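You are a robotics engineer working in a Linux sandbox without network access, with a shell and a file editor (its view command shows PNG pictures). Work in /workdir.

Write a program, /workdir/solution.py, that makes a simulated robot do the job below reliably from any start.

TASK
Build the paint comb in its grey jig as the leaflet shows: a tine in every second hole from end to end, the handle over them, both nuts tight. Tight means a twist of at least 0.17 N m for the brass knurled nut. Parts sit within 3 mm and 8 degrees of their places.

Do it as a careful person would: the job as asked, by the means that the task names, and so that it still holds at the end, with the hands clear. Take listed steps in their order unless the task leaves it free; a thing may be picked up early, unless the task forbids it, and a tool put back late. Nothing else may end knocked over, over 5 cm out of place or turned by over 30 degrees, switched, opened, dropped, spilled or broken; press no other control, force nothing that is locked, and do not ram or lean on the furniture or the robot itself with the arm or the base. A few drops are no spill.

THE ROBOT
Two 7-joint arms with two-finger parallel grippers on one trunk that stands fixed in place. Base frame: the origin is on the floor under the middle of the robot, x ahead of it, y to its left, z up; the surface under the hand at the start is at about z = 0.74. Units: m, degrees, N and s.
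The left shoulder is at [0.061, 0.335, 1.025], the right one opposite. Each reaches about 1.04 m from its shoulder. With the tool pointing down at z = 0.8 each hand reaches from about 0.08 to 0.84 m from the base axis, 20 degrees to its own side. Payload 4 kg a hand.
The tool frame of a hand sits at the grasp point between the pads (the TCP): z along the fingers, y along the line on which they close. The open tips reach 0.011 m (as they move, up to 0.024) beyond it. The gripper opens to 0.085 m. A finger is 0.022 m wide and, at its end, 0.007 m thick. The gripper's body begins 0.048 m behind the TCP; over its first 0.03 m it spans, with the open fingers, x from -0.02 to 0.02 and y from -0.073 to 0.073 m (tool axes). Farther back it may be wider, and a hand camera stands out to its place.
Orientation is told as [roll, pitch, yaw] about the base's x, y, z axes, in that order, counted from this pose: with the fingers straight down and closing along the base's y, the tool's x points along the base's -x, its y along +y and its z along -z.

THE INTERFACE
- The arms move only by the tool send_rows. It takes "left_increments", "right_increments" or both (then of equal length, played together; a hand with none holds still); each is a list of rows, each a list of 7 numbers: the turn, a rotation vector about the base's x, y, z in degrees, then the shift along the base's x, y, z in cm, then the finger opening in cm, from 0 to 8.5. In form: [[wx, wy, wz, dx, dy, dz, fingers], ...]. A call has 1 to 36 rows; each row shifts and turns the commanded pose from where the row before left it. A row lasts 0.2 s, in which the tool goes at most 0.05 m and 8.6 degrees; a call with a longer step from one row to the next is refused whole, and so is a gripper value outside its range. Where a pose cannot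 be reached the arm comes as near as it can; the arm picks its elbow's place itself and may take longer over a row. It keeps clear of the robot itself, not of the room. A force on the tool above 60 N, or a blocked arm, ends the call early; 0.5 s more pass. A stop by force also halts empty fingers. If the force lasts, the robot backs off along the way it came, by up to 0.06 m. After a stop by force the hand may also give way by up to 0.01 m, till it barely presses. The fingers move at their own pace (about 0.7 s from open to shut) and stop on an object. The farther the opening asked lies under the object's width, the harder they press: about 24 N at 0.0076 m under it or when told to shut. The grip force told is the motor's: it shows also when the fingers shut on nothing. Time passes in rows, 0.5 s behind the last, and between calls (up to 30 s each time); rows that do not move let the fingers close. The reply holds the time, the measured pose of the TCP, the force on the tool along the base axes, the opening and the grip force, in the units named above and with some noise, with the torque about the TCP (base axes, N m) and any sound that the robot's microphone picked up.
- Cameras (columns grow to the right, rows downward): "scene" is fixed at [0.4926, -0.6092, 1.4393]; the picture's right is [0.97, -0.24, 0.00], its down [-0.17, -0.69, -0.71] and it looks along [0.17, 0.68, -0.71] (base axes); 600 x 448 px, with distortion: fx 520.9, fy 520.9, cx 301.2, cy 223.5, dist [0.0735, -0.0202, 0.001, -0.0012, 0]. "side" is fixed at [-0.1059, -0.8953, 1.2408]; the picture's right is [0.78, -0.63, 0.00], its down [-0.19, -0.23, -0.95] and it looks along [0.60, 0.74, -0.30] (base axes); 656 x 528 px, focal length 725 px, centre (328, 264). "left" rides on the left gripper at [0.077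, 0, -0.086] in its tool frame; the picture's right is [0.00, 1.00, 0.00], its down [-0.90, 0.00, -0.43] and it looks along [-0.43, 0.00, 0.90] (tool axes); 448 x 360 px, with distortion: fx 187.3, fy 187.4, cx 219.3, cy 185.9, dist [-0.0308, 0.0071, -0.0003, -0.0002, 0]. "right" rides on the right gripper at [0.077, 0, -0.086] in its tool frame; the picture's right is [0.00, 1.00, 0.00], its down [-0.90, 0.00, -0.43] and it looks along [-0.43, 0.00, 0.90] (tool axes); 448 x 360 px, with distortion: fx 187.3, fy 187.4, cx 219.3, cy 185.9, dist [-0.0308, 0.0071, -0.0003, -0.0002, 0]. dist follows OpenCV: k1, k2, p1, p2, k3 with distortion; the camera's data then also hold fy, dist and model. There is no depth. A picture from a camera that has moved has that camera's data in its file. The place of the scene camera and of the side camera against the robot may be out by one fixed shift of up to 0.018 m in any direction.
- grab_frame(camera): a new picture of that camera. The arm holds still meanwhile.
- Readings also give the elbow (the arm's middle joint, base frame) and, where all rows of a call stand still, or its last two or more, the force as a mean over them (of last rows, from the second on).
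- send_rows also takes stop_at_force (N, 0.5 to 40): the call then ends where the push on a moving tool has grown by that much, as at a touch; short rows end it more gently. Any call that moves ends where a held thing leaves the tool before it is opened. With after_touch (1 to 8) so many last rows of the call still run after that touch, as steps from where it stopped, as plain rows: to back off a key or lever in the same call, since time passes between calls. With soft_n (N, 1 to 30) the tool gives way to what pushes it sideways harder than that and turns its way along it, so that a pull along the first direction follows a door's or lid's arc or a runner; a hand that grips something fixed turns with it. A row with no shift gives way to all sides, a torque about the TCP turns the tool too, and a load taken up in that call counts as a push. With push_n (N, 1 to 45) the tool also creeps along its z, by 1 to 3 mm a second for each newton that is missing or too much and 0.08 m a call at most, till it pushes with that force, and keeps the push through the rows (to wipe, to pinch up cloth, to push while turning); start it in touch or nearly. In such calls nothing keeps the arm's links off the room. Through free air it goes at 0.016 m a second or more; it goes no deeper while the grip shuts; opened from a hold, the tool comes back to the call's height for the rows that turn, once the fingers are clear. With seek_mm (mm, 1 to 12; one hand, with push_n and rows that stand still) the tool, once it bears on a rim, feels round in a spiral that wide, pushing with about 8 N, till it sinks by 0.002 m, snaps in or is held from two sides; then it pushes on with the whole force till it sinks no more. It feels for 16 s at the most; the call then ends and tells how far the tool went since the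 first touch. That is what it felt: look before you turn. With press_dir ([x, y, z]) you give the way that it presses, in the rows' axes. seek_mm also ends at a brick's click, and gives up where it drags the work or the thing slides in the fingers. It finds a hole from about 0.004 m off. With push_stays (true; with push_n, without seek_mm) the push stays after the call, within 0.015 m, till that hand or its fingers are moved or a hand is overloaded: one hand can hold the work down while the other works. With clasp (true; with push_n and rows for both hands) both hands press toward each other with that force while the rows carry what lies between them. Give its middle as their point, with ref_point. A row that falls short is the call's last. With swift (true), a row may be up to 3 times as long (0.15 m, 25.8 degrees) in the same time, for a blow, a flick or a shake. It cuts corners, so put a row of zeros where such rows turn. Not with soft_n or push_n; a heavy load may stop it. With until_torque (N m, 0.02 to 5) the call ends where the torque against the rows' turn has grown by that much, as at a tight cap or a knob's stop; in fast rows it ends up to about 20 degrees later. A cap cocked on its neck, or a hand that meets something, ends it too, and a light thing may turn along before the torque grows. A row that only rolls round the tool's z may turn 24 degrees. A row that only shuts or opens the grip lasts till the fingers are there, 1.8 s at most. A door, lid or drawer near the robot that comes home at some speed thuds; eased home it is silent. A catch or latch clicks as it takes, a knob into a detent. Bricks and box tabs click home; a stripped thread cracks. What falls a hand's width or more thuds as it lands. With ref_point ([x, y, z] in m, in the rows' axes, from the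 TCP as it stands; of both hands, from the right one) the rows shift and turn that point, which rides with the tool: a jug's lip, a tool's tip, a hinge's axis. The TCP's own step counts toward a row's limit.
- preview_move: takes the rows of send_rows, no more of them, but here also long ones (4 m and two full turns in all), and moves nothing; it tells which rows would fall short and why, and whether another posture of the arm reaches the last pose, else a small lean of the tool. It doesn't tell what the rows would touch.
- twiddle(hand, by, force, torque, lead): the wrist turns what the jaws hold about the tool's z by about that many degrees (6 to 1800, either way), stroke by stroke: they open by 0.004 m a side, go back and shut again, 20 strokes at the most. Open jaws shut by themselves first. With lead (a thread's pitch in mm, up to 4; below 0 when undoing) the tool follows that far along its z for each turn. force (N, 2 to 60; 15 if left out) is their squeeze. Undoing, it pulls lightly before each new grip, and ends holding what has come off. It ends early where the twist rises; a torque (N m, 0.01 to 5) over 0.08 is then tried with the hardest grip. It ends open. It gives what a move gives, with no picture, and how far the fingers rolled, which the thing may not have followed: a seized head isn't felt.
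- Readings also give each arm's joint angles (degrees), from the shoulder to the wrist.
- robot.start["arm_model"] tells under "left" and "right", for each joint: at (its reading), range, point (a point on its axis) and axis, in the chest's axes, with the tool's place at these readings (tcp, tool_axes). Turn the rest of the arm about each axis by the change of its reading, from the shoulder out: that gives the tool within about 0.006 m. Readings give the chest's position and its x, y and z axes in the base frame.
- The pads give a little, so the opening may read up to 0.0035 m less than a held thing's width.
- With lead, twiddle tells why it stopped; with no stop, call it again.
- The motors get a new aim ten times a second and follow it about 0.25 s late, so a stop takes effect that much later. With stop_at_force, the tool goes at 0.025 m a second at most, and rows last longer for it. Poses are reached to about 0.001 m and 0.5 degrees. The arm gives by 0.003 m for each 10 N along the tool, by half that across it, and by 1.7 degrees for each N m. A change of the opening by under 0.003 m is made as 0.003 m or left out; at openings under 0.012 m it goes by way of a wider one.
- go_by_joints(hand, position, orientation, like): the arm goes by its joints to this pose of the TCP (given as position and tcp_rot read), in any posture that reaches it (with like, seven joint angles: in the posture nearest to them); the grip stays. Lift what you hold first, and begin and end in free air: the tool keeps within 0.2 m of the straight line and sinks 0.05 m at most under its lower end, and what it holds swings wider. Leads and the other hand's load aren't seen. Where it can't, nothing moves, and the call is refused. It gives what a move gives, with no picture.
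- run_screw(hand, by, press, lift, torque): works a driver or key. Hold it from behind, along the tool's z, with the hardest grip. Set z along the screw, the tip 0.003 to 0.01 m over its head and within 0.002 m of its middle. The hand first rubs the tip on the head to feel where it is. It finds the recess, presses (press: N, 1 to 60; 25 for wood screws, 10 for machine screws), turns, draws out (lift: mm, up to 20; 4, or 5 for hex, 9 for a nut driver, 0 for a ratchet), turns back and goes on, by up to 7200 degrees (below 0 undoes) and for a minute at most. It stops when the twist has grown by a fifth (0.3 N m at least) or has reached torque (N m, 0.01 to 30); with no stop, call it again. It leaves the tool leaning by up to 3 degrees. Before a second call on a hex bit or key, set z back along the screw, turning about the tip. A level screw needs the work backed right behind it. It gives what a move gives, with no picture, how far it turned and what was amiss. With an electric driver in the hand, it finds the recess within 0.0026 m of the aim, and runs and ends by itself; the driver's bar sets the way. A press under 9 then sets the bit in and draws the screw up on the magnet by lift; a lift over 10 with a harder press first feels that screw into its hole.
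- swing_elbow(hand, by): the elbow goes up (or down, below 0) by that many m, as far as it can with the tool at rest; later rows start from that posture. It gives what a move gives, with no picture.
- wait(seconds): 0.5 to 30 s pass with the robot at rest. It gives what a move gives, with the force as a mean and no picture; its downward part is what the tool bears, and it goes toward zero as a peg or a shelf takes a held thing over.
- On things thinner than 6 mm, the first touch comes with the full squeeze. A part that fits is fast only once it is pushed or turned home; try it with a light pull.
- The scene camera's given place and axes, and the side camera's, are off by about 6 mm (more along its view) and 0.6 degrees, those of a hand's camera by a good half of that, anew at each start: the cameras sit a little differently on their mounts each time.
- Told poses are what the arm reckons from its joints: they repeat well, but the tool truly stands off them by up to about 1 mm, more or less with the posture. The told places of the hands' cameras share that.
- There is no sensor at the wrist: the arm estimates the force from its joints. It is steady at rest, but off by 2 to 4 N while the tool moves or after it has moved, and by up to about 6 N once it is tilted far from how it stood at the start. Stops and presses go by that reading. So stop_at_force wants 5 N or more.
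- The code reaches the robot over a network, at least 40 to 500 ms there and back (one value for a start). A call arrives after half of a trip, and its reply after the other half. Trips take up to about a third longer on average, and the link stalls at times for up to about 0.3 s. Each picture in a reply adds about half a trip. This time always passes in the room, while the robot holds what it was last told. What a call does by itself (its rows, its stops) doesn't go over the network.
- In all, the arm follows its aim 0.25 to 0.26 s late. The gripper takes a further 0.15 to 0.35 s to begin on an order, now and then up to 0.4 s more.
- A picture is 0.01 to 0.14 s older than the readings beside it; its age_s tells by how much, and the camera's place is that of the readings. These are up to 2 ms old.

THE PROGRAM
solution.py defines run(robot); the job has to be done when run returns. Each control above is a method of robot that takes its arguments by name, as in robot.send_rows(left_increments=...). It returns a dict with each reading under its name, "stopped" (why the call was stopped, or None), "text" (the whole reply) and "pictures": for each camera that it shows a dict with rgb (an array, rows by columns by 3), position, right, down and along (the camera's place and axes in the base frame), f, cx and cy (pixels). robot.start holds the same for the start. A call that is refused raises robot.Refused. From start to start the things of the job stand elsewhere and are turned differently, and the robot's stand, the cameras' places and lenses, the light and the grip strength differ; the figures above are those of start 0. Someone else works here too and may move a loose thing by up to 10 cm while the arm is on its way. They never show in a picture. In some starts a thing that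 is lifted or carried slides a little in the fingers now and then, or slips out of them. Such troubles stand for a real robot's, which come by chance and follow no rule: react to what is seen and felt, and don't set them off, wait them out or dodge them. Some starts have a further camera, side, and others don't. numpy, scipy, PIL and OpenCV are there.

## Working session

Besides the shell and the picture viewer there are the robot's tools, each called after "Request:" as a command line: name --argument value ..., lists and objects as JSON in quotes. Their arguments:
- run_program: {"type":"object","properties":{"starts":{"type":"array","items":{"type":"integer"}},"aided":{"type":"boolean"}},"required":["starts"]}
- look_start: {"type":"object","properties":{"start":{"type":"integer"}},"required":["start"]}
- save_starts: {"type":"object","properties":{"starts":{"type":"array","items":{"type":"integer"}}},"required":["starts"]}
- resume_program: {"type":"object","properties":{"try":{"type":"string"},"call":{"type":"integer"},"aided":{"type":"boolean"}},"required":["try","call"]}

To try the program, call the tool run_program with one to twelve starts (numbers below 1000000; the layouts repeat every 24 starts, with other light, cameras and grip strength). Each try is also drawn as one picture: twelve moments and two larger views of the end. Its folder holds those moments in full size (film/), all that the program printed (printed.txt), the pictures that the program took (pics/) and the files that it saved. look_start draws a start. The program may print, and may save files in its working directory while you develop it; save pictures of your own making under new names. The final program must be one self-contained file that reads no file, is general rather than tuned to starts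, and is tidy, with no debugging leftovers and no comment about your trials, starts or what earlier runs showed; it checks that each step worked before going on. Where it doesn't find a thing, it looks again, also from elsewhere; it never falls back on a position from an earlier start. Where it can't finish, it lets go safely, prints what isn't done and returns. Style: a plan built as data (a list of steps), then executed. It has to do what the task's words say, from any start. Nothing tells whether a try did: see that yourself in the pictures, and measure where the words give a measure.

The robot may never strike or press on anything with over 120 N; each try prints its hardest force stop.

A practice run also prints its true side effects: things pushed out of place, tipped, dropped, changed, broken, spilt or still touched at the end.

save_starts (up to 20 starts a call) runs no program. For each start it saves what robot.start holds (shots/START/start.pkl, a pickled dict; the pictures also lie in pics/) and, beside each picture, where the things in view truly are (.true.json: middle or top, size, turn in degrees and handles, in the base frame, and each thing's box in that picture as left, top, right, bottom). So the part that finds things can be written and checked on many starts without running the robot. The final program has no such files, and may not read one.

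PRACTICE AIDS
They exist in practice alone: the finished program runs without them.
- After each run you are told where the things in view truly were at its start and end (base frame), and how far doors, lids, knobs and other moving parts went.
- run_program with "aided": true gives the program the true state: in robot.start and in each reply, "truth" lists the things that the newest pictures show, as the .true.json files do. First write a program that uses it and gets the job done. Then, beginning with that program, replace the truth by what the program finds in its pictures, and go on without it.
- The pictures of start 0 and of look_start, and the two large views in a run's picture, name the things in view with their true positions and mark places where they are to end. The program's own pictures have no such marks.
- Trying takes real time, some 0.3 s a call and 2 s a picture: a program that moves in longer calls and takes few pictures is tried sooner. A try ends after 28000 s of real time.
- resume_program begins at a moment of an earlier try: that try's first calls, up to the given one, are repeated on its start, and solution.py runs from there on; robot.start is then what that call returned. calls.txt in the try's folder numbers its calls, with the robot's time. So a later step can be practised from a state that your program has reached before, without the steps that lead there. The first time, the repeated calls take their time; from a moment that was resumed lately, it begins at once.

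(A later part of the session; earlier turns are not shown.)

```bash
cd /workdir; cat src/a_geo.py src/b_vis.py
```

```text
"""Builds the paint comb in its jig: the bar, five tines, the handle and two nuts.

Poses are 4 x 4 matrices in the base frame, lengths are in metres and angles in degrees.
The frame of a hand sits at the TCP, with z towards the wrist, y along the line on which
the fingers close and x away from the camera. The frame of a thing sits under its middle,
with x along its length; that of a tine sits under its head.
"""
import copy
from contextlib import suppress
from dataclasses import dataclass, replace
from functools import lru_cache
from itertools import product
from math import acos, asin, atan2, cos, degrees, hypot, radians, sin, tan

import cv2
import numpy as np
from scipy import fft, ndimage
from scipy.spatial import ConvexHull, cKDTree
from scipy.spatial.transform import Rotation


# ------------------------------------------------------------------ geometry

def frame(position=(0, 0, 0), yaw=0.0, lean=0.0, roll=0.0):
    """A pose; with a positive lean a hand's fingers point forwards, along its x."""
    (cy, sy), (cl, sl), (cr, sr) = ((cos(radians(angle)), sin(radians(angle))) for angle in (yaw, lean, roll))
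    return np.array([[cy * cl, -cy * sl * sr - sy * cr, sy * sr - cy * sl * cr, position[0]],
                     [sy * cl, cy * cr - sy * sl * sr, -sy * sl * cr - cy * sr, position[1]],
                     [sl, cl * sr, cl * cr, position[2]],
                     [0, 0, 0, 1.0]])


def shift(x=0.0, y=0.0, z=0.0):
    return frame((x, y, z))


def raised(pose, height):
    return shift(z=height) @ pose


def angles(pose):
    """Yaw, lean and roll of a pose."""
    return np.degrees([atan2(pose[1, 0], pose[0, 0]), atan2(pose[2, 0], hypot(*pose[:2, 0])), atan2(*pose[2, 1:3])])


def bearing(vector):
    return degrees(atan2(vector[1], vector[0]))


def nudge(step):
    """The small motion given by a shift and a rotation vector in radians."""
    pose = np.eye(4)
    pose[:3, :3] = cv2.Rodrigues(np.array(step[3:], float))[0]
    pose[:3, 3] = step[:3]
    return pose


def inverse(pose):
    return np.linalg.inv(pose)


def apply(pose, points):
    return np.asarray(points, float) @ pose[:3, :3].T + pose[:3, 3]


def apart(one, other):
    """The level distance between two poses."""
    return float(np.linalg.norm(one[:2, 3] - other[:2, 3]))


def turn_between(one, other):
    return degrees(acos(np.clip((np.sum(one[:3, :3] * other[:3, :3]) - 1) / 2, -1, 1)))


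def tilt(pose):
    return degrees(acos(np.clip(pose[2, 2], -1, 1)))


def wrap(angle, period=360.0):
    return (angle + period / 2) % period - period / 2


def longest_direction(points, weights=None):
    return np.linalg.eigh(np.cov(np.transpose(points), aweights=weights))[1][:, -1]


def leeway(x, y, z, roll=0.0, lean=0.0, yaw=0.0):
    """How far a pose may be out along and about its own axes, in millimetres and degrees."""
    return np.r_[np.array([x, y, z]) / 1000, np.radians([roll, lean, yaw])]


def ramp(value, low, high):
    return np.clip((value - low) / (high - low), 0, 1)


def box(xs, ys, zs):
    return np.array([(x, y, z) for x in xs for y in ys for z in zs], float)


def drum(radius, zs, x=0.0):
    turn = np.linspace(0, 2 * np.pi, 20, endpoint=False)
    return np.array([(x + radius * np.cos(a), radius * np.sin(a), z) for a in turn for z in zs])


def span(half):
    return -half, half


# ------------------------------------------------------------------ the things

TABLE = 0.740
BOARD = TABLE + 0.009
NEAR_EDGE = 0.345             # nothing is laid on the table nearer to the robot than this
BEHIND_JIG = 0.13             # nor farther behind the jig's middle, where the leaflet stands
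RACK_HEIGHT = 0.050
POCKET_FLOOR = 0.052          # over the table
POCKET_DEPTH = 0.009
BAR_HEIGHT = 0.016
HOLE_PITCH = 0.0175
STUD_PLACES = (-0.094, 0.094)
STUD_HEIGHT = 0.031
SHAFT = 0.048
HEAD_HEIGHT = 0.011
LYING_TILT = 84.5             # of a tine that lies on its head's rim and its tip
LYING_HEIGHT = 0.0068         # of the middle of its head then
PLATE_HEIGHT = 0.019          # of the handle, where the nuts bear
NUT_HEIGHT = 0.011
THREAD_PITCH = 0.001
THREAD_LENGTH = 0.006         # from where a nut first rests down to the handle


@dataclass(frozen=True)
class Grip:
    """A place on a thing for the fingers."""
    centre: tuple
    axis: int                 # the axis of the thing along which they close; on round things 1 is any across its z
    width: float
    depth: float              # how far the fingertips go past the centre
    cost: float = 0.0


@dataclass(frozen=True, eq=False)
class Model:
    name: str
    tint: str                 # the colour class of its surface
    solids: tuple             # convex pieces, as their corners
    plan: tuple               # length and width seen from above, and the height of that outline
    levels: tuple             # the heights at which it stands upright, the likeliest first
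    freedom: np.ndarray       # how far it may be from a first guess
    least_score: float
    count: int = 1
    rods: tuple = ()          # thin steel parts, which its silhouette leaves out: x, radius and the ends' heights
    holes: tuple = ()
    bore: float = 0.0
    grips: tuple = ()

    @property
    def is_round(self):
        return self.plan[0] == self.plan[1]

    @property
    def middle(self):
        return np.array([0, 0, max(solid[:, 2].max() for solid in self.solids) / 2])

    def placed(self, pose):
        rods = [drum(radius, heights, x) for x, radius, heights in self.rods]
        return [apply(pose, solid) for solid in (*self.solids, *rods)]

    def moved(self, pose):
        return replace(self, solids=tuple(apply(pose, solid) for solid in self.solids), rods=(),
                       holes=tuple(apply(pose, hole) for hole in self.holes))


JIG = Model("jig", "dark",
            (box(span(0.135), span(0.05), (0, 0.010)),
             *(box((s * 0.0875, s * 0.1158), span(0.0205), (0.010, POCKET_FLOOR + POCKET_DEPTH)) for s in (-1, 1))),
            (0.27, 0.10, 0.010), (TABLE,), leeway(10, 10, 0, 0, 0, 4), 0.6)
BAR = Model("bar", "beech", (box(span(0.11), span(0.014), (0, BAR_HEIGHT)),),
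            (0.22, 0.030, 0.012), (BOARD, TABLE), leeway(10, 10, 5, 0, 1.5, 4), 0.55,
            rods=tuple((x, 0.003, (BAR_HEIGHT, BAR_HEIGHT + STUD_HEIGHT)) for x in STUD_PLACES),
            holes=tuple((k * HOLE_PITCH, 0, BAR_HEIGHT) for k in range(-4, 5)), bore=0.0044,
            grips=tuple(Grip((x, 0, 0.008), axis, width, depth, 400 * abs(x)) for x in (0, -0.03, 0.03, -0.06, 0.06)
                        for axis, width, depth in ((1, 0.028, 0.004), (2, BAR_HEIGHT, 0.001))))
HANDLE = Model("handle", "teal",
               (box(span(0.1098), span(0.0138), (HEAD_HEIGHT, PLATE_HEIGHT)),
                box(span(0.042), span(0.0077), (PLATE_HEIGHT, 0.0442)),
                *(box((s * 0.082, s * 0.1098), span(0.0138), (0, HEAD_HEIGHT)) for s in (-1, 1))),
               (0.22, 0.030, 0.017), (BOARD, TABLE), leeway(10, 10, 5, 0, 2.5, 4), 0.55,
               holes=tuple((x, 0, PLATE_HEIGHT) for x in STUD_PLACES), bore=0.007,
               grips=(Grip((0, 0, 0.0316), 1, 0.018, 0.0086),
                      *(Grip((x, 0, 0.0278), 2, 0.0335, 0.003, 400 * abs(x)) for x in (0, -0.028, 0.028)),
                      *(Grip((x, 0, 0.015), 1, 0.028, 0.004, 40 + 400 * abs(x)) for x in (0, -0.06, 0.06))))
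RACK = Model("rack", "beech", (box(span(0.11), span(0.011), (0, RACK_HEIGHT)),),
             (0.22, 0.030, 0.040), (BOARD,), leeway(10, 10, 0, 0, 0, 4), 0.5)
TINE = Model("tine", "green", (drum(0.0063, (0, HEAD_HEIGHT)),),
             (0.014, 0.014, 0.0055), (BOARD + RACK_HEIGHT, TABLE + POCKET_FLOOR + BAR_HEIGHT), leeway(5, 5, 0), 0.6,
             count=5, rods=((0, 0.002, (-SHAFT, 0)),),
             grips=(Grip((0, 0, 0.0055), 1, 0.013, 0.0038), Grip((0, 0, -0.0185), 2, SHAFT + HEAD_HEIGHT, 0.0032, 170),
                    Grip((0, 0, -0.015), 1, 0.004, 0.0034, 200), Grip((0, 0, -0.028), 1, 0.004, 0.0023, 220)))
NUT = Model("nut", "brass", (drum(0.0123, (0, NUT_HEIGHT)),),
            (0.026, 0.026, 0.0055), (BOARD, TABLE), leeway(5, 5, 0), 0.6, count=2,
            grips=(Grip((0, 0, 0.0055), 1, 0.0245, 0.0035),))
STUD = Model("stud", "not teal", (drum(0.003, (0, STUD_HEIGHT - PLATE_HEIGHT)),),
             (0.006, 0.006, 0.012), (), leeway(2.5, 2.5, 0), 0.5)
OTHER_FACE = frame((0, 0, NUT_HEIGHT), roll=180)


def on_clear_table(pose):
    """Whether a thing lies on the strip of bare table in front of the robot."""
    return pose[0, 3] < 0.425 and pose[2, 3] < TABLE + 0.015


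@lru_cache(maxsize=64)
def filling(model):
    """Points that fill a thing."""
    points = []
    for solid in model.placed(np.eye(4)):
        low, high = solid.min(0), solid.max(0)
        inside = box(*(np.linspace(a, b, int((b - a) / 0.008) + 2) for a, b in zip(low, high)))
        if len(solid) > 8:
            out = inside[:, :2] - (low + high)[:2] / 2
            inside[:, :2] -= out * (1 - (high - low)[0] / np.maximum(2 * np.hypot(*out.T), (high - low)[0]))[:, None]
        points.append(inside)
    return np.vstack(points)


# ------------------------------------------------------------------ the gripper

def fingertip(opening):
    """How far the fingertips reach beyond the TCP."""
    return np.sqrt(0.0568 ** 2 - (opening / 2 - 0.00545) ** 2) - 0.032


def finger_solids(opening):
    """The fingers and their links, as convex pieces in the frame of the hand."""
    tip, half = -fingertip(opening), opening / 2
    solids = [box(span(0.02), span(0.04), (0.055, 0.08))]
    for s in (-1, 1):
        pad = box(span(0.011), (s * half, s * (half + 0.007)), (tip, tip + 0.038))
        back = box(span(0.008), (s * (half + 0.007), s * (half + 0.018)), (tip + 0.014, tip + 0.05))
        joint = box(span(0.0195), (s * (half + 0.003), s * (half + 0.016)), (tip + 0.044, tip + 0.06))
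        link = box(span(0.014), (s * (half + 0.016), s * (half + 0.036)), (tip + 0.046, tip + 0.06))
        knuckle = box(span(0.0195), (s * 0.010, s * (0.045 + half / 2)), (0.066, 0.08))
        solids += [np.vstack([pad, back]), np.vstack([joint, link, knuckle])]
    return solids


@lru_cache
def gripper_hulls(opening):
    body = box(span(0.045), span(0.045), (0.08, 0.25))
    camera = box((-0.105, -0.04), span(0.045), (0.072, 0.125))
    return [(solid, np.unique(ConvexHull(solid).equations.round(6), axis=0))
            for solid in finger_solids(opening) + [body, camera]]


def lowest(solids):
    return min(solid[:, 2].min() for solid in solids)


def underside(hand_pose, opening):
    """The height of the gripper's lowest point."""
    return lowest(apply(hand_pose, solid) for solid, _ in gripper_hulls(opening))


def clearance(hand_pose, opening, points):
    """The distance from the gripper to the nearest of the points, up to a centimetre; those under it do not count."""
    local = apply(inverse(hand_pose), points[points[:, 2] > underside(hand_pose, opening) - 0.001])
    local = local[(abs(local[:, 1]) < 0.09) & (abs(local[:, 0] + 0.03) < 0.085)]
    return min((faces[:, :3] @ local.T + faces[:, 3:]).max(0).min(initial=0.01) for _, faces in gripper_hulls(opening))


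@lru_cache(maxsize=None)
def grasp(grip, lean):
    """The pose of a leaning hand, counted from a grip's centre, which lies midway between the pads' edges."""
    slope = max(tan(radians(abs(lean))), 1e-6)
    ahead = (min(grip.depth / slope, 0.022 * hypot(1, slope) - grip.depth * slope) - grip.depth * slope) / 2
    sign = 1 if lean > 0 else -1
    return frame((-sign * ahead, 0, -grip.depth), lean=lean) @ shift(sign * 0.011, 0, fingertip(grip.width))


# ------------------------------------------------------------------ seeing

class View:
    """One picture of a hand's camera, with its colour classes and the part that the hand hides."""

    def __init__(self, picture, hand_pose, opening, mount):
        u, _, vt = np.linalg.svd(np.array([picture["right"], picture["down"], picture["along"]], float).T)
        self.told = np.eye(4)
        self.told[:3, :3], self.told[:3, 3] = u @ vt, picture["position"]
        self.focal = np.array([picture["f"], picture.get("fy", picture["f"])])
        self.centre = np.array([picture["cx"], picture["cy"]])
        self.dist = np.array(picture.get("dist", np.zeros(5)), float)
        self.remount(mount)
        self.rgb = cv2.GaussianBlur(np.asarray(picture["rgb"], np.float32), (0, 0), 0.6)
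        self.open = np.ones(self.rgb.shape[:2], np.float32)
        self.hide([apply(hand_pose, solid) for solid in finger_solids(opening)])
        self.tints = self._classify()
        self.items = remember_view(picture, hand_pose, opening, mount) #DBG

    def remount(self, mount):
        self.camera = self.told @ mount
        self.to_camera = inverse(self.camera)

    def _classify(self):
        """Colour classes from 0 to 1, judged against the grey of the table."""
        shades = np.log(self.rgb + 4) @ np.float32([(1, 0, 1 / 3), (-1, -1, 1 / 3), (0, 1, 1 / 3)])
        red, blue, light = np.moveaxis(shades, 2, 0)
        table = (self.open > 0) & (abs(red) < 0.15) & (abs(blue - 0.05) < 0.14) & (light > 4.5) & (light < 5.45)
        if table.sum() > 500:
            red, blue, light = np.moveaxis(shades - np.median(shades[table], 0), 2, 0)
        else:
            red, blue, light = red, blue - 0.05, light - 5.0
        plain = ramp(abs(red) + abs(blue - 0.03), 0.30, 0.18)
        yellow = ramp(-blue - 1.6 * red, 0.12, 0.35) * ramp(red, -0.12, -0.02)
        teal = ramp(red, -0.08, -0.35) * ramp(blue - 0.3 * red, -0.08, 0.04)
        return {"dark": ramp(light, -0.05, -0.55) * plain,
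                "beech": ramp(red + 0.35 * blue, 0.085, 0.145) * ramp(red, 0.10, 0.18),
                "board": ramp(np.hypot(red - 0.18, blue + 0.29), 0.12, 0.06),
                "teal": teal,
                "not teal": 1 - teal,
                "green": ramp(red, 0.05, -0.30) * ramp(blue - 0.3 * red, -0.03, -0.12),
                "brass": np.maximum(yellow, ramp(light, 0.33, 0.45) * ramp(red, 0.14, 0.08))}

    def project(self, points):
        local = apply(self.to_camera, points)
        depth = np.maximum(local[..., 2], 0.005)
        x, y = np.clip(local[..., 0] / depth, -9, 9), np.clip(local[..., 1] / depth, -9, 9)
        k1, k2, p1, p2, k3 = self.dist
        r = np.minimum(x * x + y * y, 3.0)
        scale = 1 + r * (k1 + r * (k2 + r * k3))
        return np.stack([x * scale + 2 * p1 * x * y + p2 * (r + 2 * x * x),
                         y * scale + 2 * p2 * x * y + p1 * (r + 2 * y * y)], -1) * self.focal + self.centre

    def hide(self, solids):
        """Leaves out the parts of the picture that these convex solids cover."""
        for solid in solids:
            hull = cv2.convexHull(np.round(self.project(solid)).astype(np.int32))
            cv2.fillConvexPoly(self.open, hull, 0.0)
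            cv2.polylines(self.open, [hull], True, 0.0, 3)

    def without(self, solids, above=0.0):
        view = copy.copy(self)
        view.open = self.open.copy()
< truncated lines 344-485 >
...                               slopes.T @ (weights * error))
    step = np.zeros(len(step))
    step[free] = scaled * freedom[free]
    return step


def consensus(sights, guess, freedom):
    """The step from a guess that puts most of the silhouettes on edges. A sight is a view and a model."""
    reach, slopes, merits = 24, [], []
    for view, model in sights:
        marks, _, merit = profiles(view, model, guess, reach)
        slopes.append(gradient(lambda step: marks.misses(guess @ nudge(step)), freedom, np.zeros(6)))
        merits.append(merit * (marks.worth @ (0.6, 0.4))[:, None] / len(sights))
    slopes, merits = np.vstack(slopes).astype(np.float32), np.vstack(merits)
    scatter = np.random.default_rng(0).normal(size=(2400, slopes.shape[1])).astype(np.float32)
    best, rows = 0 * scatter[:1], np.arange(len(slopes))
    for scale in (1, 0.3, 0.1, 0.04):
        blur = np.clip(0.4 * scale * np.linalg.norm(slopes, axis=1).mean(), 1, 6)
        trials = np.vstack([best, np.resize(best, scatter.shape) + scale * scatter])
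        columns = np.clip(2 * (trials @ slopes.T + reach) + 0.5, 0, 4 * reach).astype(np.intp)
        scores = ndimage.gaussian_filter1d(merits, blur)[rows, columns].sum(1) * np.hypot(1, blur / 2)
        best = trials[np.argsort(0.01 * (trials ** 2).sum(1) - scores)[:int(60 * scale) + 4]]
    step = np.zeros(6)
    step[freedom > 0] = best[0] * freedom[freedom > 0]
    return step


def polish(sights, guess, freedom, step, finder, reaches):
    """Draws a step from a guess onto marks. Returns the step and how well it agrees, from 0 to 1."""
    for reach in reaches:
        found = [finder(view, model, guess @ nudge(step), reach) for view, model in sights]
        step = solve(lambda trial: np.hstack([marks.misses(guess @ nudge(trial)) / marks.spread for marks in found]),
                     freedom, step)
    return step, np.mean([marks.agreement(guess @ nudge(step)) for marks in found])


def fit(sights, guess, freedom):
    """Fits a thing by its silhouette and then, more finely, by its holes. Returns its pose and a score up to 1."""
    sights = [(view, model) for view, model in sights
              if view.shows(view.project(apply(guess, filling(model)))).mean() > 0.1]
    if not sights:
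        return guess, 0.0
    step, score = polish(sights, guess, freedom, consensus(sights, guess, freedom), edge_marks, (2, 1.5))
    pose = guess @ nudge(step)
    drilled = [(view, model) for view, model in sights if model.holes]
    if drilled and score > 0.2:
        step, agreement = polish(drilled, pose, freedom / 4, np.zeros(6), hole_marks, (3, 2))
        if agreement > 0.6:
            return pose @ nudge(step), score + 0.3 * (1 - score)
    return pose, score


def refit(view, model, guess, freedom):
    return fit([(view, model)], guess, freedom)


def recheck(view, model, pose, freedom):
    """Fits a thing again, however it lies, with a freedom that is counted from the level."""
    level = frame(pose[:3, 3], angles(pose)[0])
    lie = inverse(level) @ pose
    found, score = refit(view, model.moved(lie), level, freedom)
    return found @ lie, score


def candidates(view, model, level, around, radius):
    """Level poses, best first, where the model's plan covers a patch of its own colour."""
    length, width, height = model.plan
    cell = 0.003 if length > 0.1 else 0.0015
    count = fft.next_fast_len(int((2 * radius + length + 0.03) / cell))
    axis = (np.arange(count) - count // 2) * cell
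    x, y = np.meshgrid(axis, axis)
    pixels = view.project(np.dstack([x + around[0], y + around[1], np.full(x.shape, level + height)]))
    evidence = (view.sample(view.tints[model.tint], pixels) - 0.4) * view.shows(pixels)
    spectrum = fft.rfft2(evidence.astype(np.float32))
    best, yaws = np.full(x.shape, -1.0), np.zeros(x.shape)
    for yaw in np.arange(0, 180, 4) if length > width else [0]:
        c, s = np.cos(np.radians(yaw)), np.sin(np.radians(yaw))
        outside = (np.maximum(abs(c * x + s * y) - length / 2, abs(c * y - s * x) - width / 2)
                   if length > width else np.hypot(x, y) - width / 2)
        inner, band = outside < 0, (outside > 0.003) & (outside < 0.003 + min(0.012, width / 2))
        kernel = fft.ifftshift(inner / inner.sum() - band / band.sum()).astype(np.float32)
        score = fft.irfft2(spectrum * fft.rfft2(kernel), x.shape)
        yaws[score > best] = yaw
        best = np.maximum(best, score)
    best[np.hypot(x, y) > radius] = -1
    poses = []
    while len(poses) < model.count + 2 and best.max() > 0.25:
        k = np.unravel_index(best.argmax(), best.shape)
        poses.append(frame((x[k] + around[0], y[k] + around[1], level), yaws[k]))
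        best[np.hypot(x - x[k], y - y[k]) < max(0.015, length / 3)] = -1
    return poses


def distinct(model, fits):
    """Of poses with their scores, the good ones that are not the same thing again, the surest first."""
    poses = []
    for pose, score in sorted(fits, key=lambda entry: -entry[1]):
        if score > model.least_score and all(apart(pose, other) > model.plan[1] * 0.7 for other in poses):
            poses.append(pose)
    return poses[:model.count]


def find(view, model, around, radius):
    """The poses of the upright things of this kind that one view shows within a radius of a pose."""
    fits = [refit(view, model, guess, model.freedom)
            for guess in candidates(view, model, model.levels[0], around[:2, 3], radius)]
    trace("find", model.name, [(brief(p), round(q, 2)) for p, q in fits if q > 0.3]) #DBG
    view.items += [(model, p, "%.2f" % q) for p, q in fits] #DBG
    return distinct(model, fits)


def rod_evidence(views, starts, ends, radius):
    """How much each of these lines looks like a thin steel rod, from 0 to 1."""
    points = starts[:, None] + np.linspace(0.1, 0.95, 12)[:, None] * (ends - starts)[:, None]
    total, count = 0.0, 5.0
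    for view in views:
        pixels = view.project(points)
        along = pixels[:, -1] - pixels[:, 0]
        length = np.linalg.norm(along, axis=1, keepdims=True) + 1e-6
        half = view.focal[0] * radius / np.maximum(apply(view.to_camera, points)[..., 2:], 0.05)
        across = half * (-1, -0.45, 0, 0.45, 1) + (-1.8, 0, 0, 0, 1.8)
        lines = pixels[:, :, None] + across[..., None] * (along[:, ::-1] * (1, -1) / length)[:, None, None]
        shades = view.sample(view.rgb, lines) @ np.float32([(1 / 3, 1), (1 / 3, 0), (1 / 3, -1)])
        inner, outer = shades[:, :, 1:-1], shades[:, :, (0, -1)]
        brighter, darker = inner.max(2) - outer.max(2), outer.min(2) - inner.min(2)
        excess = np.maximum(brighter[..., 0], 0) + np.maximum(darker, 0).sum(2)
        shown = view.shows(pixels) & (length > 5 * half[:, 0])
        total = total + (ramp(excess / (outer[..., 0].mean(2) + 20), 0.02, 0.25) * shown).sum(1)
        count = count + shown.sum(1)
    return total / count


def carve(views, model, around, radius, solids):
    """Lumps of the model's colour that the views agree on, each as its middle and its longest direction."""
    cell = 0.003 if model.is_round else 0.005
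    axis = np.arange(-radius, radius, cell)
    grid = np.stack(np.meshgrid(axis + around[0, 3], axis + around[1, 3], np.arange(TABLE + 0.003, 0.89, cell)), -1)
    votes = 0
    for view in views:
        tinted = ramp(view.tints[model.tint], 0.2, 0.6)
        verdicts = tinted * view.open - 0.7 * (1 - tinted) * view.without(solids).open
        votes = votes + view.sample(verdicts, view.project(grid))
    labels, _ = ndimage.label(votes > 1.2)
    lumps = []
    for number, part in enumerate(ndimage.find_objects(labels), 1):
        inside = labels[part] == number
        points, weights = grid[part][inside], (votes[part][inside] - 1) ** 2
        if 0.02 < len(points) * cell ** 3 / np.prod(np.ptp(np.vstack(model.solids), axis=0)) < 12:
            lumps.append((weights.sum(), np.average(points, 0, weights), longest_direction(points, weights)))
    return [lump[1:] for lump in sorted(lumps, key=lambda lump: -lump[0])[:model.count + 3]]


def coverage(views, model, pose):
    """How well a round thing's colour fills its silhouettes and ends there, from 0 to 1."""
    inside, outside = [], []
    for view in views:
        points, directions = outline(view, model, pose)
        centre = view.project(apply(pose, model.middle))
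        spokes = view.project(apply(pose, points)) - centre
        for values, pixels in ((inside, centre + np.multiply.outer((0.35, 0.55, 0.75), spokes)),
                               (outside, centre + 1.3 * spokes + 1.5 * directions)):
            values.extend(view.sample(view.tints[model.tint], pixels)[view.shows(pixels)])
    return sum(inside) / (len(inside) + 40) - sum(outside) / (len(outside) + 13)


def fit_upright(views, model, middle):
    """Fits a round thing that stands upright about there; it is set on its level if that is near."""
    sights = [(view, model) for view in views]
    pose, score = fit(sights, frame(middle - model.middle), leeway(3, 3, 4))
    level = min(model.levels, key=lambda level: abs(level - pose[2, 3]))
    if abs(level - pose[2, 3]) < 0.003:
        return fit(sights, raised(pose, level - pose[2, 3]), leeway(2, 2, 0))
    return pose, score


def fit_tine(views, middle):
    """Fits a tine by its head and, unless it hangs in a hole, by its shaft."""
    def shaft(yaws, leans):
        poses = np.array([frame(middle, yaw, lean) for yaw in yaws for lean in leans])
        axes = poses[:, :3, 2]
        evidence = rod_evidence(views, middle - axes * 0.008, middle - axes * (SHAFT + 0.004), 0.002)
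        evidence *= middle[2] - axes[:, 2] * (SHAFT + TINE.middle[2]) > TABLE - 0.004
        best = (evidence * (1 - 0.5 * ramp(-axes[:, 2], 0, 0.4))).argmax()   # a tip seldom points up
        return poses[best] @ shift(*-TINE.middle), evidence[best]

    upright, score = fit_upright(views, TINE, middle)
    middle = apply(upright, TINE.middle)
    pose, evidence = shaft(range(0, 360, 4), range(0, 181, 4))
    if middle[2] > TINE.levels[0] and (evidence < 0.5 or tilt(pose) < 15):
        return upright, score
    for spread in (6, 3):
        pose, score = fit([(view, TINE) for view in views], pose, leeway(2, 2, 2))
        middle = apply(pose, TINE.middle)
        steps = np.linspace(-spread, spread, 13)
        pose, evidence = shaft(bearing(-pose[:3, 2]) + steps, tilt(pose) + 2 * steps)
    trace("shaft", brief(pose), round(tilt(pose), 1), round(middle[2] * 1000, 1), round(score, 2), round(evidence, 2)) #DBG
    level = min((TABLE, BOARD), key=lambda level: abs(level + LYING_HEIGHT - middle[2]))
    if abs(level + LYING_HEIGHT - middle[2]) < 0.003:
        lean = LYING_TILT if abs(tilt(pose) - LYING_TILT) < (20 if on_clear_table(pose) else 7) else tilt(pose)
        pose = frame((*middle[:2], level + LYING_HEIGHT), bearing(-pose[:3, 2]), lean) @ shift(*-TINE.middle)
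    return pose, np.sqrt(score * ramp(evidence, 0.1, 0.5))


def fit_nut(views, middle):
    """Fits a nut that lies flat or else stands on its rim or leans."""
    pose, score = fit_upright(views, NUT, middle)
    if score > 0.7:
        return pose, score
    guesses = [frame(middle, yaw, lean) @ shift(*-NUT.middle) for lean in (30, 80) for yaw in range(0, 360, 45)]
    other, agreement = max((fit([(view, NUT) for view in views], guess, leeway(3, 3, 3, 12, 12)) for guess in guesses),
                           key=lambda entry: entry[1])
    return (other, agreement - 0.1) if agreement - 0.1 > score else (pose, score)


def fit_long(views, model, middle, direction):
    """Fits a long thing, trying each way in which it may be rolled about its length."""
    sights = [(view, model) for view in views]
    fits = []
    for roll in (0, 90, -90, 30, -30, 60, -60, 120, -120, 150, -150, 180):
        guess = frame(middle, bearing(direction), degrees(asin(direction[2])), roll) @ shift(*-model.middle * 0.8)
        pose, score = fit(sights, guess, leeway(15, 5, 5, 10 if roll else 0, 3, 2))
        if score > 0.2:
            pose, score = fit(sights, pose, leeway(6, 2, 2, 5 if roll else 0, 1, 1))
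        if model.rods:
            ends = np.array([apply(pose, [(x, 0, z) for z in heights]) for x, _, heights in model.rods])
            score *= 0.6 + 0.4 * ramp(rod_evidence(views, ends[:, 0], ends[:, 1], 0.003).mean(), 0.1, 0.6)
        fits.append((pose, score if roll else score + 0.1 * score))
        if fits[0][1] > 0.85:
            break
    return max(fits, key=lambda entry: entry[1])


def locate(views, model, around, radius, known):
    """Poses and scores of things of this kind, however they lie, that several views show among known things."""
    solids = [solid for other, pose in known for solid in other.placed(pose)]
    alike = [apply(pose, solid) for other, pose in known if other.tint == model.tint for solid in other.solids]
    views = [view.without(alike) for view in views]
    fits = []
    for middle, direction in carve(views, model, around, radius, solids):
        clear = [view.without(solids, above=middle[2] + 0.015) for view in views]
        if model.is_round:
            pose, score = (fit_tine if model is TINE else fit_nut)(clear, middle)
            fits.append((pose, 0.5 * score + 0.65 * coverage(clear, model, pose)))
        else:
            fits.append(fit_long(clear, model, middle, direction))
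    trace("locate", model.name, [(brief(p), round(q, 2)) for p, q in fits]) #DBG
    for view in views: view.items += [(model, p, "%.2f" % q) for p, q in fits] #DBG
    return fits


def board_points(views, around):
    """Points just under the top of the boards, as far as the views show these round a pose."""
    xs, ys = (0.004 * (round(middle / 0.004) + np.arange(-40, 41)) for middle in around[:2, 3])
    grid = box(xs, ys, (BOARD - 0.002,)).reshape(len(xs), len(ys), 3)
    votes = sum(view.sample((view.tints["board"] - 0.4) * view.open, view.project(grid)) for view in views)
    return grid[ndimage.binary_dilation(votes > 1)]


def adjust_mount(things, freedom, points, sightings):
    """Finds how a camera truly sits on its hand from things that it saw from several sides.

    A sighting is a view, a thing's number and the pixels of these points of it.
    Returns the mount, the things as they were found and the typical miss in pixels.
    """
    def placed(step):
        return [thing @ nudge(part) for thing, part in zip(things, step[6:].reshape(-1, 6))]

    def misses(step):
        poses = placed(step)
        for view in {view for view, _, _ in sightings}:
            view.remount(nudge(step[:6]))
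        return np.ravel([view.project(apply(poses[k], points)) - pixels for view, k, pixels in sightings])

    freedom = np.r_[leeway(3, 3, 6, 0.4, 0.4, 0.4), np.tile(freedom, len(things))]
    step = np.zeros(len(freedom))
    for _ in range(4):
        step = solve(lambda trial: misses(trial) / 0.3, freedom, step)
    return nudge(step[:6]), placed(step), float(np.percentile(abs(misses(step)), 80))
```

```bash
cd /workdir; sed -n 60,210p src/b_vis.py
```

```text
    def without(self, solids, above=0.0):
        view = copy.copy(self)
        view.open = self.open.copy()
        view.hide([solid for solid in solids if solid[:, 2].max() > above])
        return view

    @staticmethod
    def sample(image, pixels):
        pixels = np.asarray(pixels, np.float32)
        flat = pixels.reshape(len(pixels), -1, 2)
        values = cv2.remap(np.asarray(image, np.float32), flat[..., 0], flat[..., 1], cv2.INTER_LINEAR)
        return values.reshape(pixels.shape[:-1] + image.shape[2:])

    def shows(self, pixels):
        return self.sample(self.open, pixels) > 0.99


@dataclass
class Marks:
    """Points of a model, each measured in a view along one direction."""
    view: View
    points: np.ndarray
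    directions: np.ndarray
    places: np.ndarray
    spread: float             # pixels
    worth: np.ndarray         # what each mark adds to the proof of the sides, and of the ends

    def misses(self, pose):
        return (self.view.project(apply(pose, self.points)) * self.directions).sum(1) - self.places

    def agreement(self, pose):
        sides, ends = self.worth[abs(self.misses(pose)) < 1.2].sum(0)
        return min(sides, 1) * (0.4 + 0.6 * min(ends, 1))


def outline(view, model, pose):
    """Points on the model's silhouette and the outward directions there."""
    hulls = []
    for solid in model.solids:
        pixels = view.project(apply(pose, solid))
        order = cv2.convexHull(pixels.astype(np.float32), returnPoints=False).ravel()
        corners, pixels = solid[order], pixels[order]
        sides = np.roll(pixels, -1, 0) - pixels
        lengths = np.linalg.norm(sides, axis=1) + 1e-9
        hulls.append((corners, pixels, np.c_[sides[:, 1], -sides[:, 0]] / lengths[:, None], lengths))
    points, directions = [], []
    for corners, _, normals, lengths in hulls:
        counts = np.clip(np.round(lengths / 2.5), 1, 80).astype(int)
        side = np.repeat(np.arange(len(counts)), counts)
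        along = np.concatenate([(np.arange(n) + 0.5) / n for n in counts])[:, None]
        points.append(corners[side] * (1 - along) + np.roll(corners, -1, 0)[side] * along)
        directions.append(normals[side])
    points, directions = np.vstack(points), np.vstack(directions)
    beyond = view.project(apply(pose, points)) + 0.7 * directions
    free = np.ones(len(points), bool)
    for _, pixels, normals, _ in hulls:
        free &= (beyond @ normals.T - (pixels * normals).sum(1)).max(1) > 0
    return points[free], directions[free]


def profiles(view, model, pose, reach):
    """Looks along lines across the silhouette. Returns its marks, the lines' steps and how edge-like these are."""
    points, directions = outline(view, model, pose)
    pixels = view.project(apply(pose, points))
    steps = np.arange(-reach - 2, reach + 2.1, 0.5)
    lines = pixels[:, None] + steps[None, :, None] * directions[:, None]
    colour, tint, shown = view.sample(view.rgb, lines), view.sample(view.tints[model.tint], lines), view.shows(lines)
    slope = np.linalg.norm(colour[:, 2:] - colour[:, :-2], axis=2)
    crest = (slope / (ndimage.maximum_filter1d(slope, 7) + 1e-6)) ** 2
    sharp = slope / (ndimage.uniform_filter1d(colour[:, 1:-1].mean(2), 13) + 4)
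    # beside a dark thing there may be a shadow that is darker still
    if model.tint == "dark":
        leaving = ramp(tint[:, :-8], 0.0, 0.2) * ramp(sharp[:, 3:-3], 0.03, 0.11)
    else:
        leaving = ramp(tint[:, :-8] - tint[:, 8:], 0.1, 0.5) * ramp(sharp[:, 3:-3], 0.005, 0.04)
    shown = shown[:, :-8] & shown[:, 8:]
    merit = np.where(shown, crest[:, 3:-3] * leaving, 0.25)
    in_view = shown[:, shown.shape[1] // 2]
    lengthwise = view.project(apply(pose, points + (0.001, 0, 0))) - pixels
    at_end = abs((lengthwise * directions).sum(1)) > 0.6 * np.linalg.norm(lengthwise, axis=1)
    groups = np.c_[~at_end, at_end] | model.is_round
    worth = groups / np.maximum(groups[in_view].sum(0), np.maximum(groups.sum(0) * (0.4, 0.25), 1))
    return Marks(view, points, directions, (pixels * directions).sum(1), 0.5, worth), steps[4:-4], merit


def edge_marks(view, model, pose, reach):
    """Finds the model's silhouette within reach pixels of where the pose puts it."""
    marks, steps, merit = profiles(view, model, pose, reach + 1)
    best = (merit * np.exp(-0.5 * (steps / (reach + 0.5)) ** 2))[:, 2:-2].argmax(1)
    window = best[:, None] + np.arange(5)
    peak = np.take_along_axis(merit, window, 1)
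    weights = np.maximum(peak - 0.4 * peak.max(1, keepdims=True), 0) + 1e-9
    found = peak[:, 2] > 0.35
    places = marks.places + (weights * steps[window]).sum(1) / weights.sum(1)
    worth = marks.worth[found]
    if model.is_round:
        worth[:, 1] = 1 / max(found.sum(), 1)
    return Marks(view, marks.points[found], marks.directions[found], places[found], marks.spread, worth)


def hole_marks(view, model, pose, reach):
    """Finds the model's holes, as colourless spots, within reach pixels of where the pose puts them."""
    points, places, expected = [], [], 0
    for hole in model.holes:
        centre = apply(pose, hole)
        pixel = view.project(centre)
        radius = view.focal[0] * model.bore / 2 / max(apply(view.to_camera, centre)[2], 0.05)
        size = int(reach + 1.7 * radius + 3)
        grid = np.dstack(np.meshgrid(np.arange(-size, size + 1), np.arange(-size, size + 1))) + np.round(pixel)
        distance = np.linalg.norm(grid - pixel, axis=2)
        if radius < 1.4 or not view.shows(grid)[distance < radius + 2].all():
            continue
        expected += 1
        colour = view.sample(view.rgb, grid) @ np.float32((-1, 1, 0) if model.tint == "teal" else (1, 0, -1))
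        palest = np.where(distance <= reach, cv2.GaussianBlur(colour, (0, 0), 0.6 * radius), np.inf).argmin()
        spot = grid.reshape(-1, 2)[palest]
        for _ in range(2):
            distance = np.linalg.norm(grid - spot, axis=2)
            core, ring = distance < 1.2 * radius + 1.2, abs(distance - 1.3 * radius - 2) < 1
            around = np.median(colour[ring])
            depth = around - colour[core].min()
            weights = ramp(around - colour, 0.25 * depth, 0.6 * depth + 1e-6) * core + 1e-9
            spot = (weights[..., None] * grid).sum((0, 1)) / weights.sum()
        if depth > 0.15 * around > 0 and np.percentile(colour[ring], 15) > around - 0.6 * depth:
            points += [hole, hole]
            places += list(spot)
    return Marks(view, np.reshape(points, (-1, 3)), np.tile(np.eye(2), (len(points) // 2, 1)), np.array(places),
                 0.15, np.full((len(points), 2), 0.5 / max(expected, 1)))


def gradient(misses, freedom, step):
    """How the misses change when each part of a step changes by as much as it is free to."""
    error = misses(step)
    return np.array([misses(step + 0.01 * change) - error for change in np.diag(freedom)[freedom > 0]]).T / 0.01


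def solve(misses, freedom, step):
    """Improves a step by robust least squares; each of its parts is expected to lie within its freedom."""
    free, slopes = freedom > 0, gradient(misses, freedom, step)
    scaled = step[free] / freedom[free]
    error = misses(step) - slopes @ scaled
    for tolerance in (8, 4, 2, 2, 2):
        weights = 1 / (1 + ((error + slopes @ scaled) / tolerance) ** 2)
        scaled = -np.linalg.solve(slopes.T @ (weights[:, None] * slopes) + np.eye(free.sum()),
                                  slopes.T @ (weights * error))
    step = np.zeros(len(step))
    step[free] = scaled * freedom[free]
    return step
```

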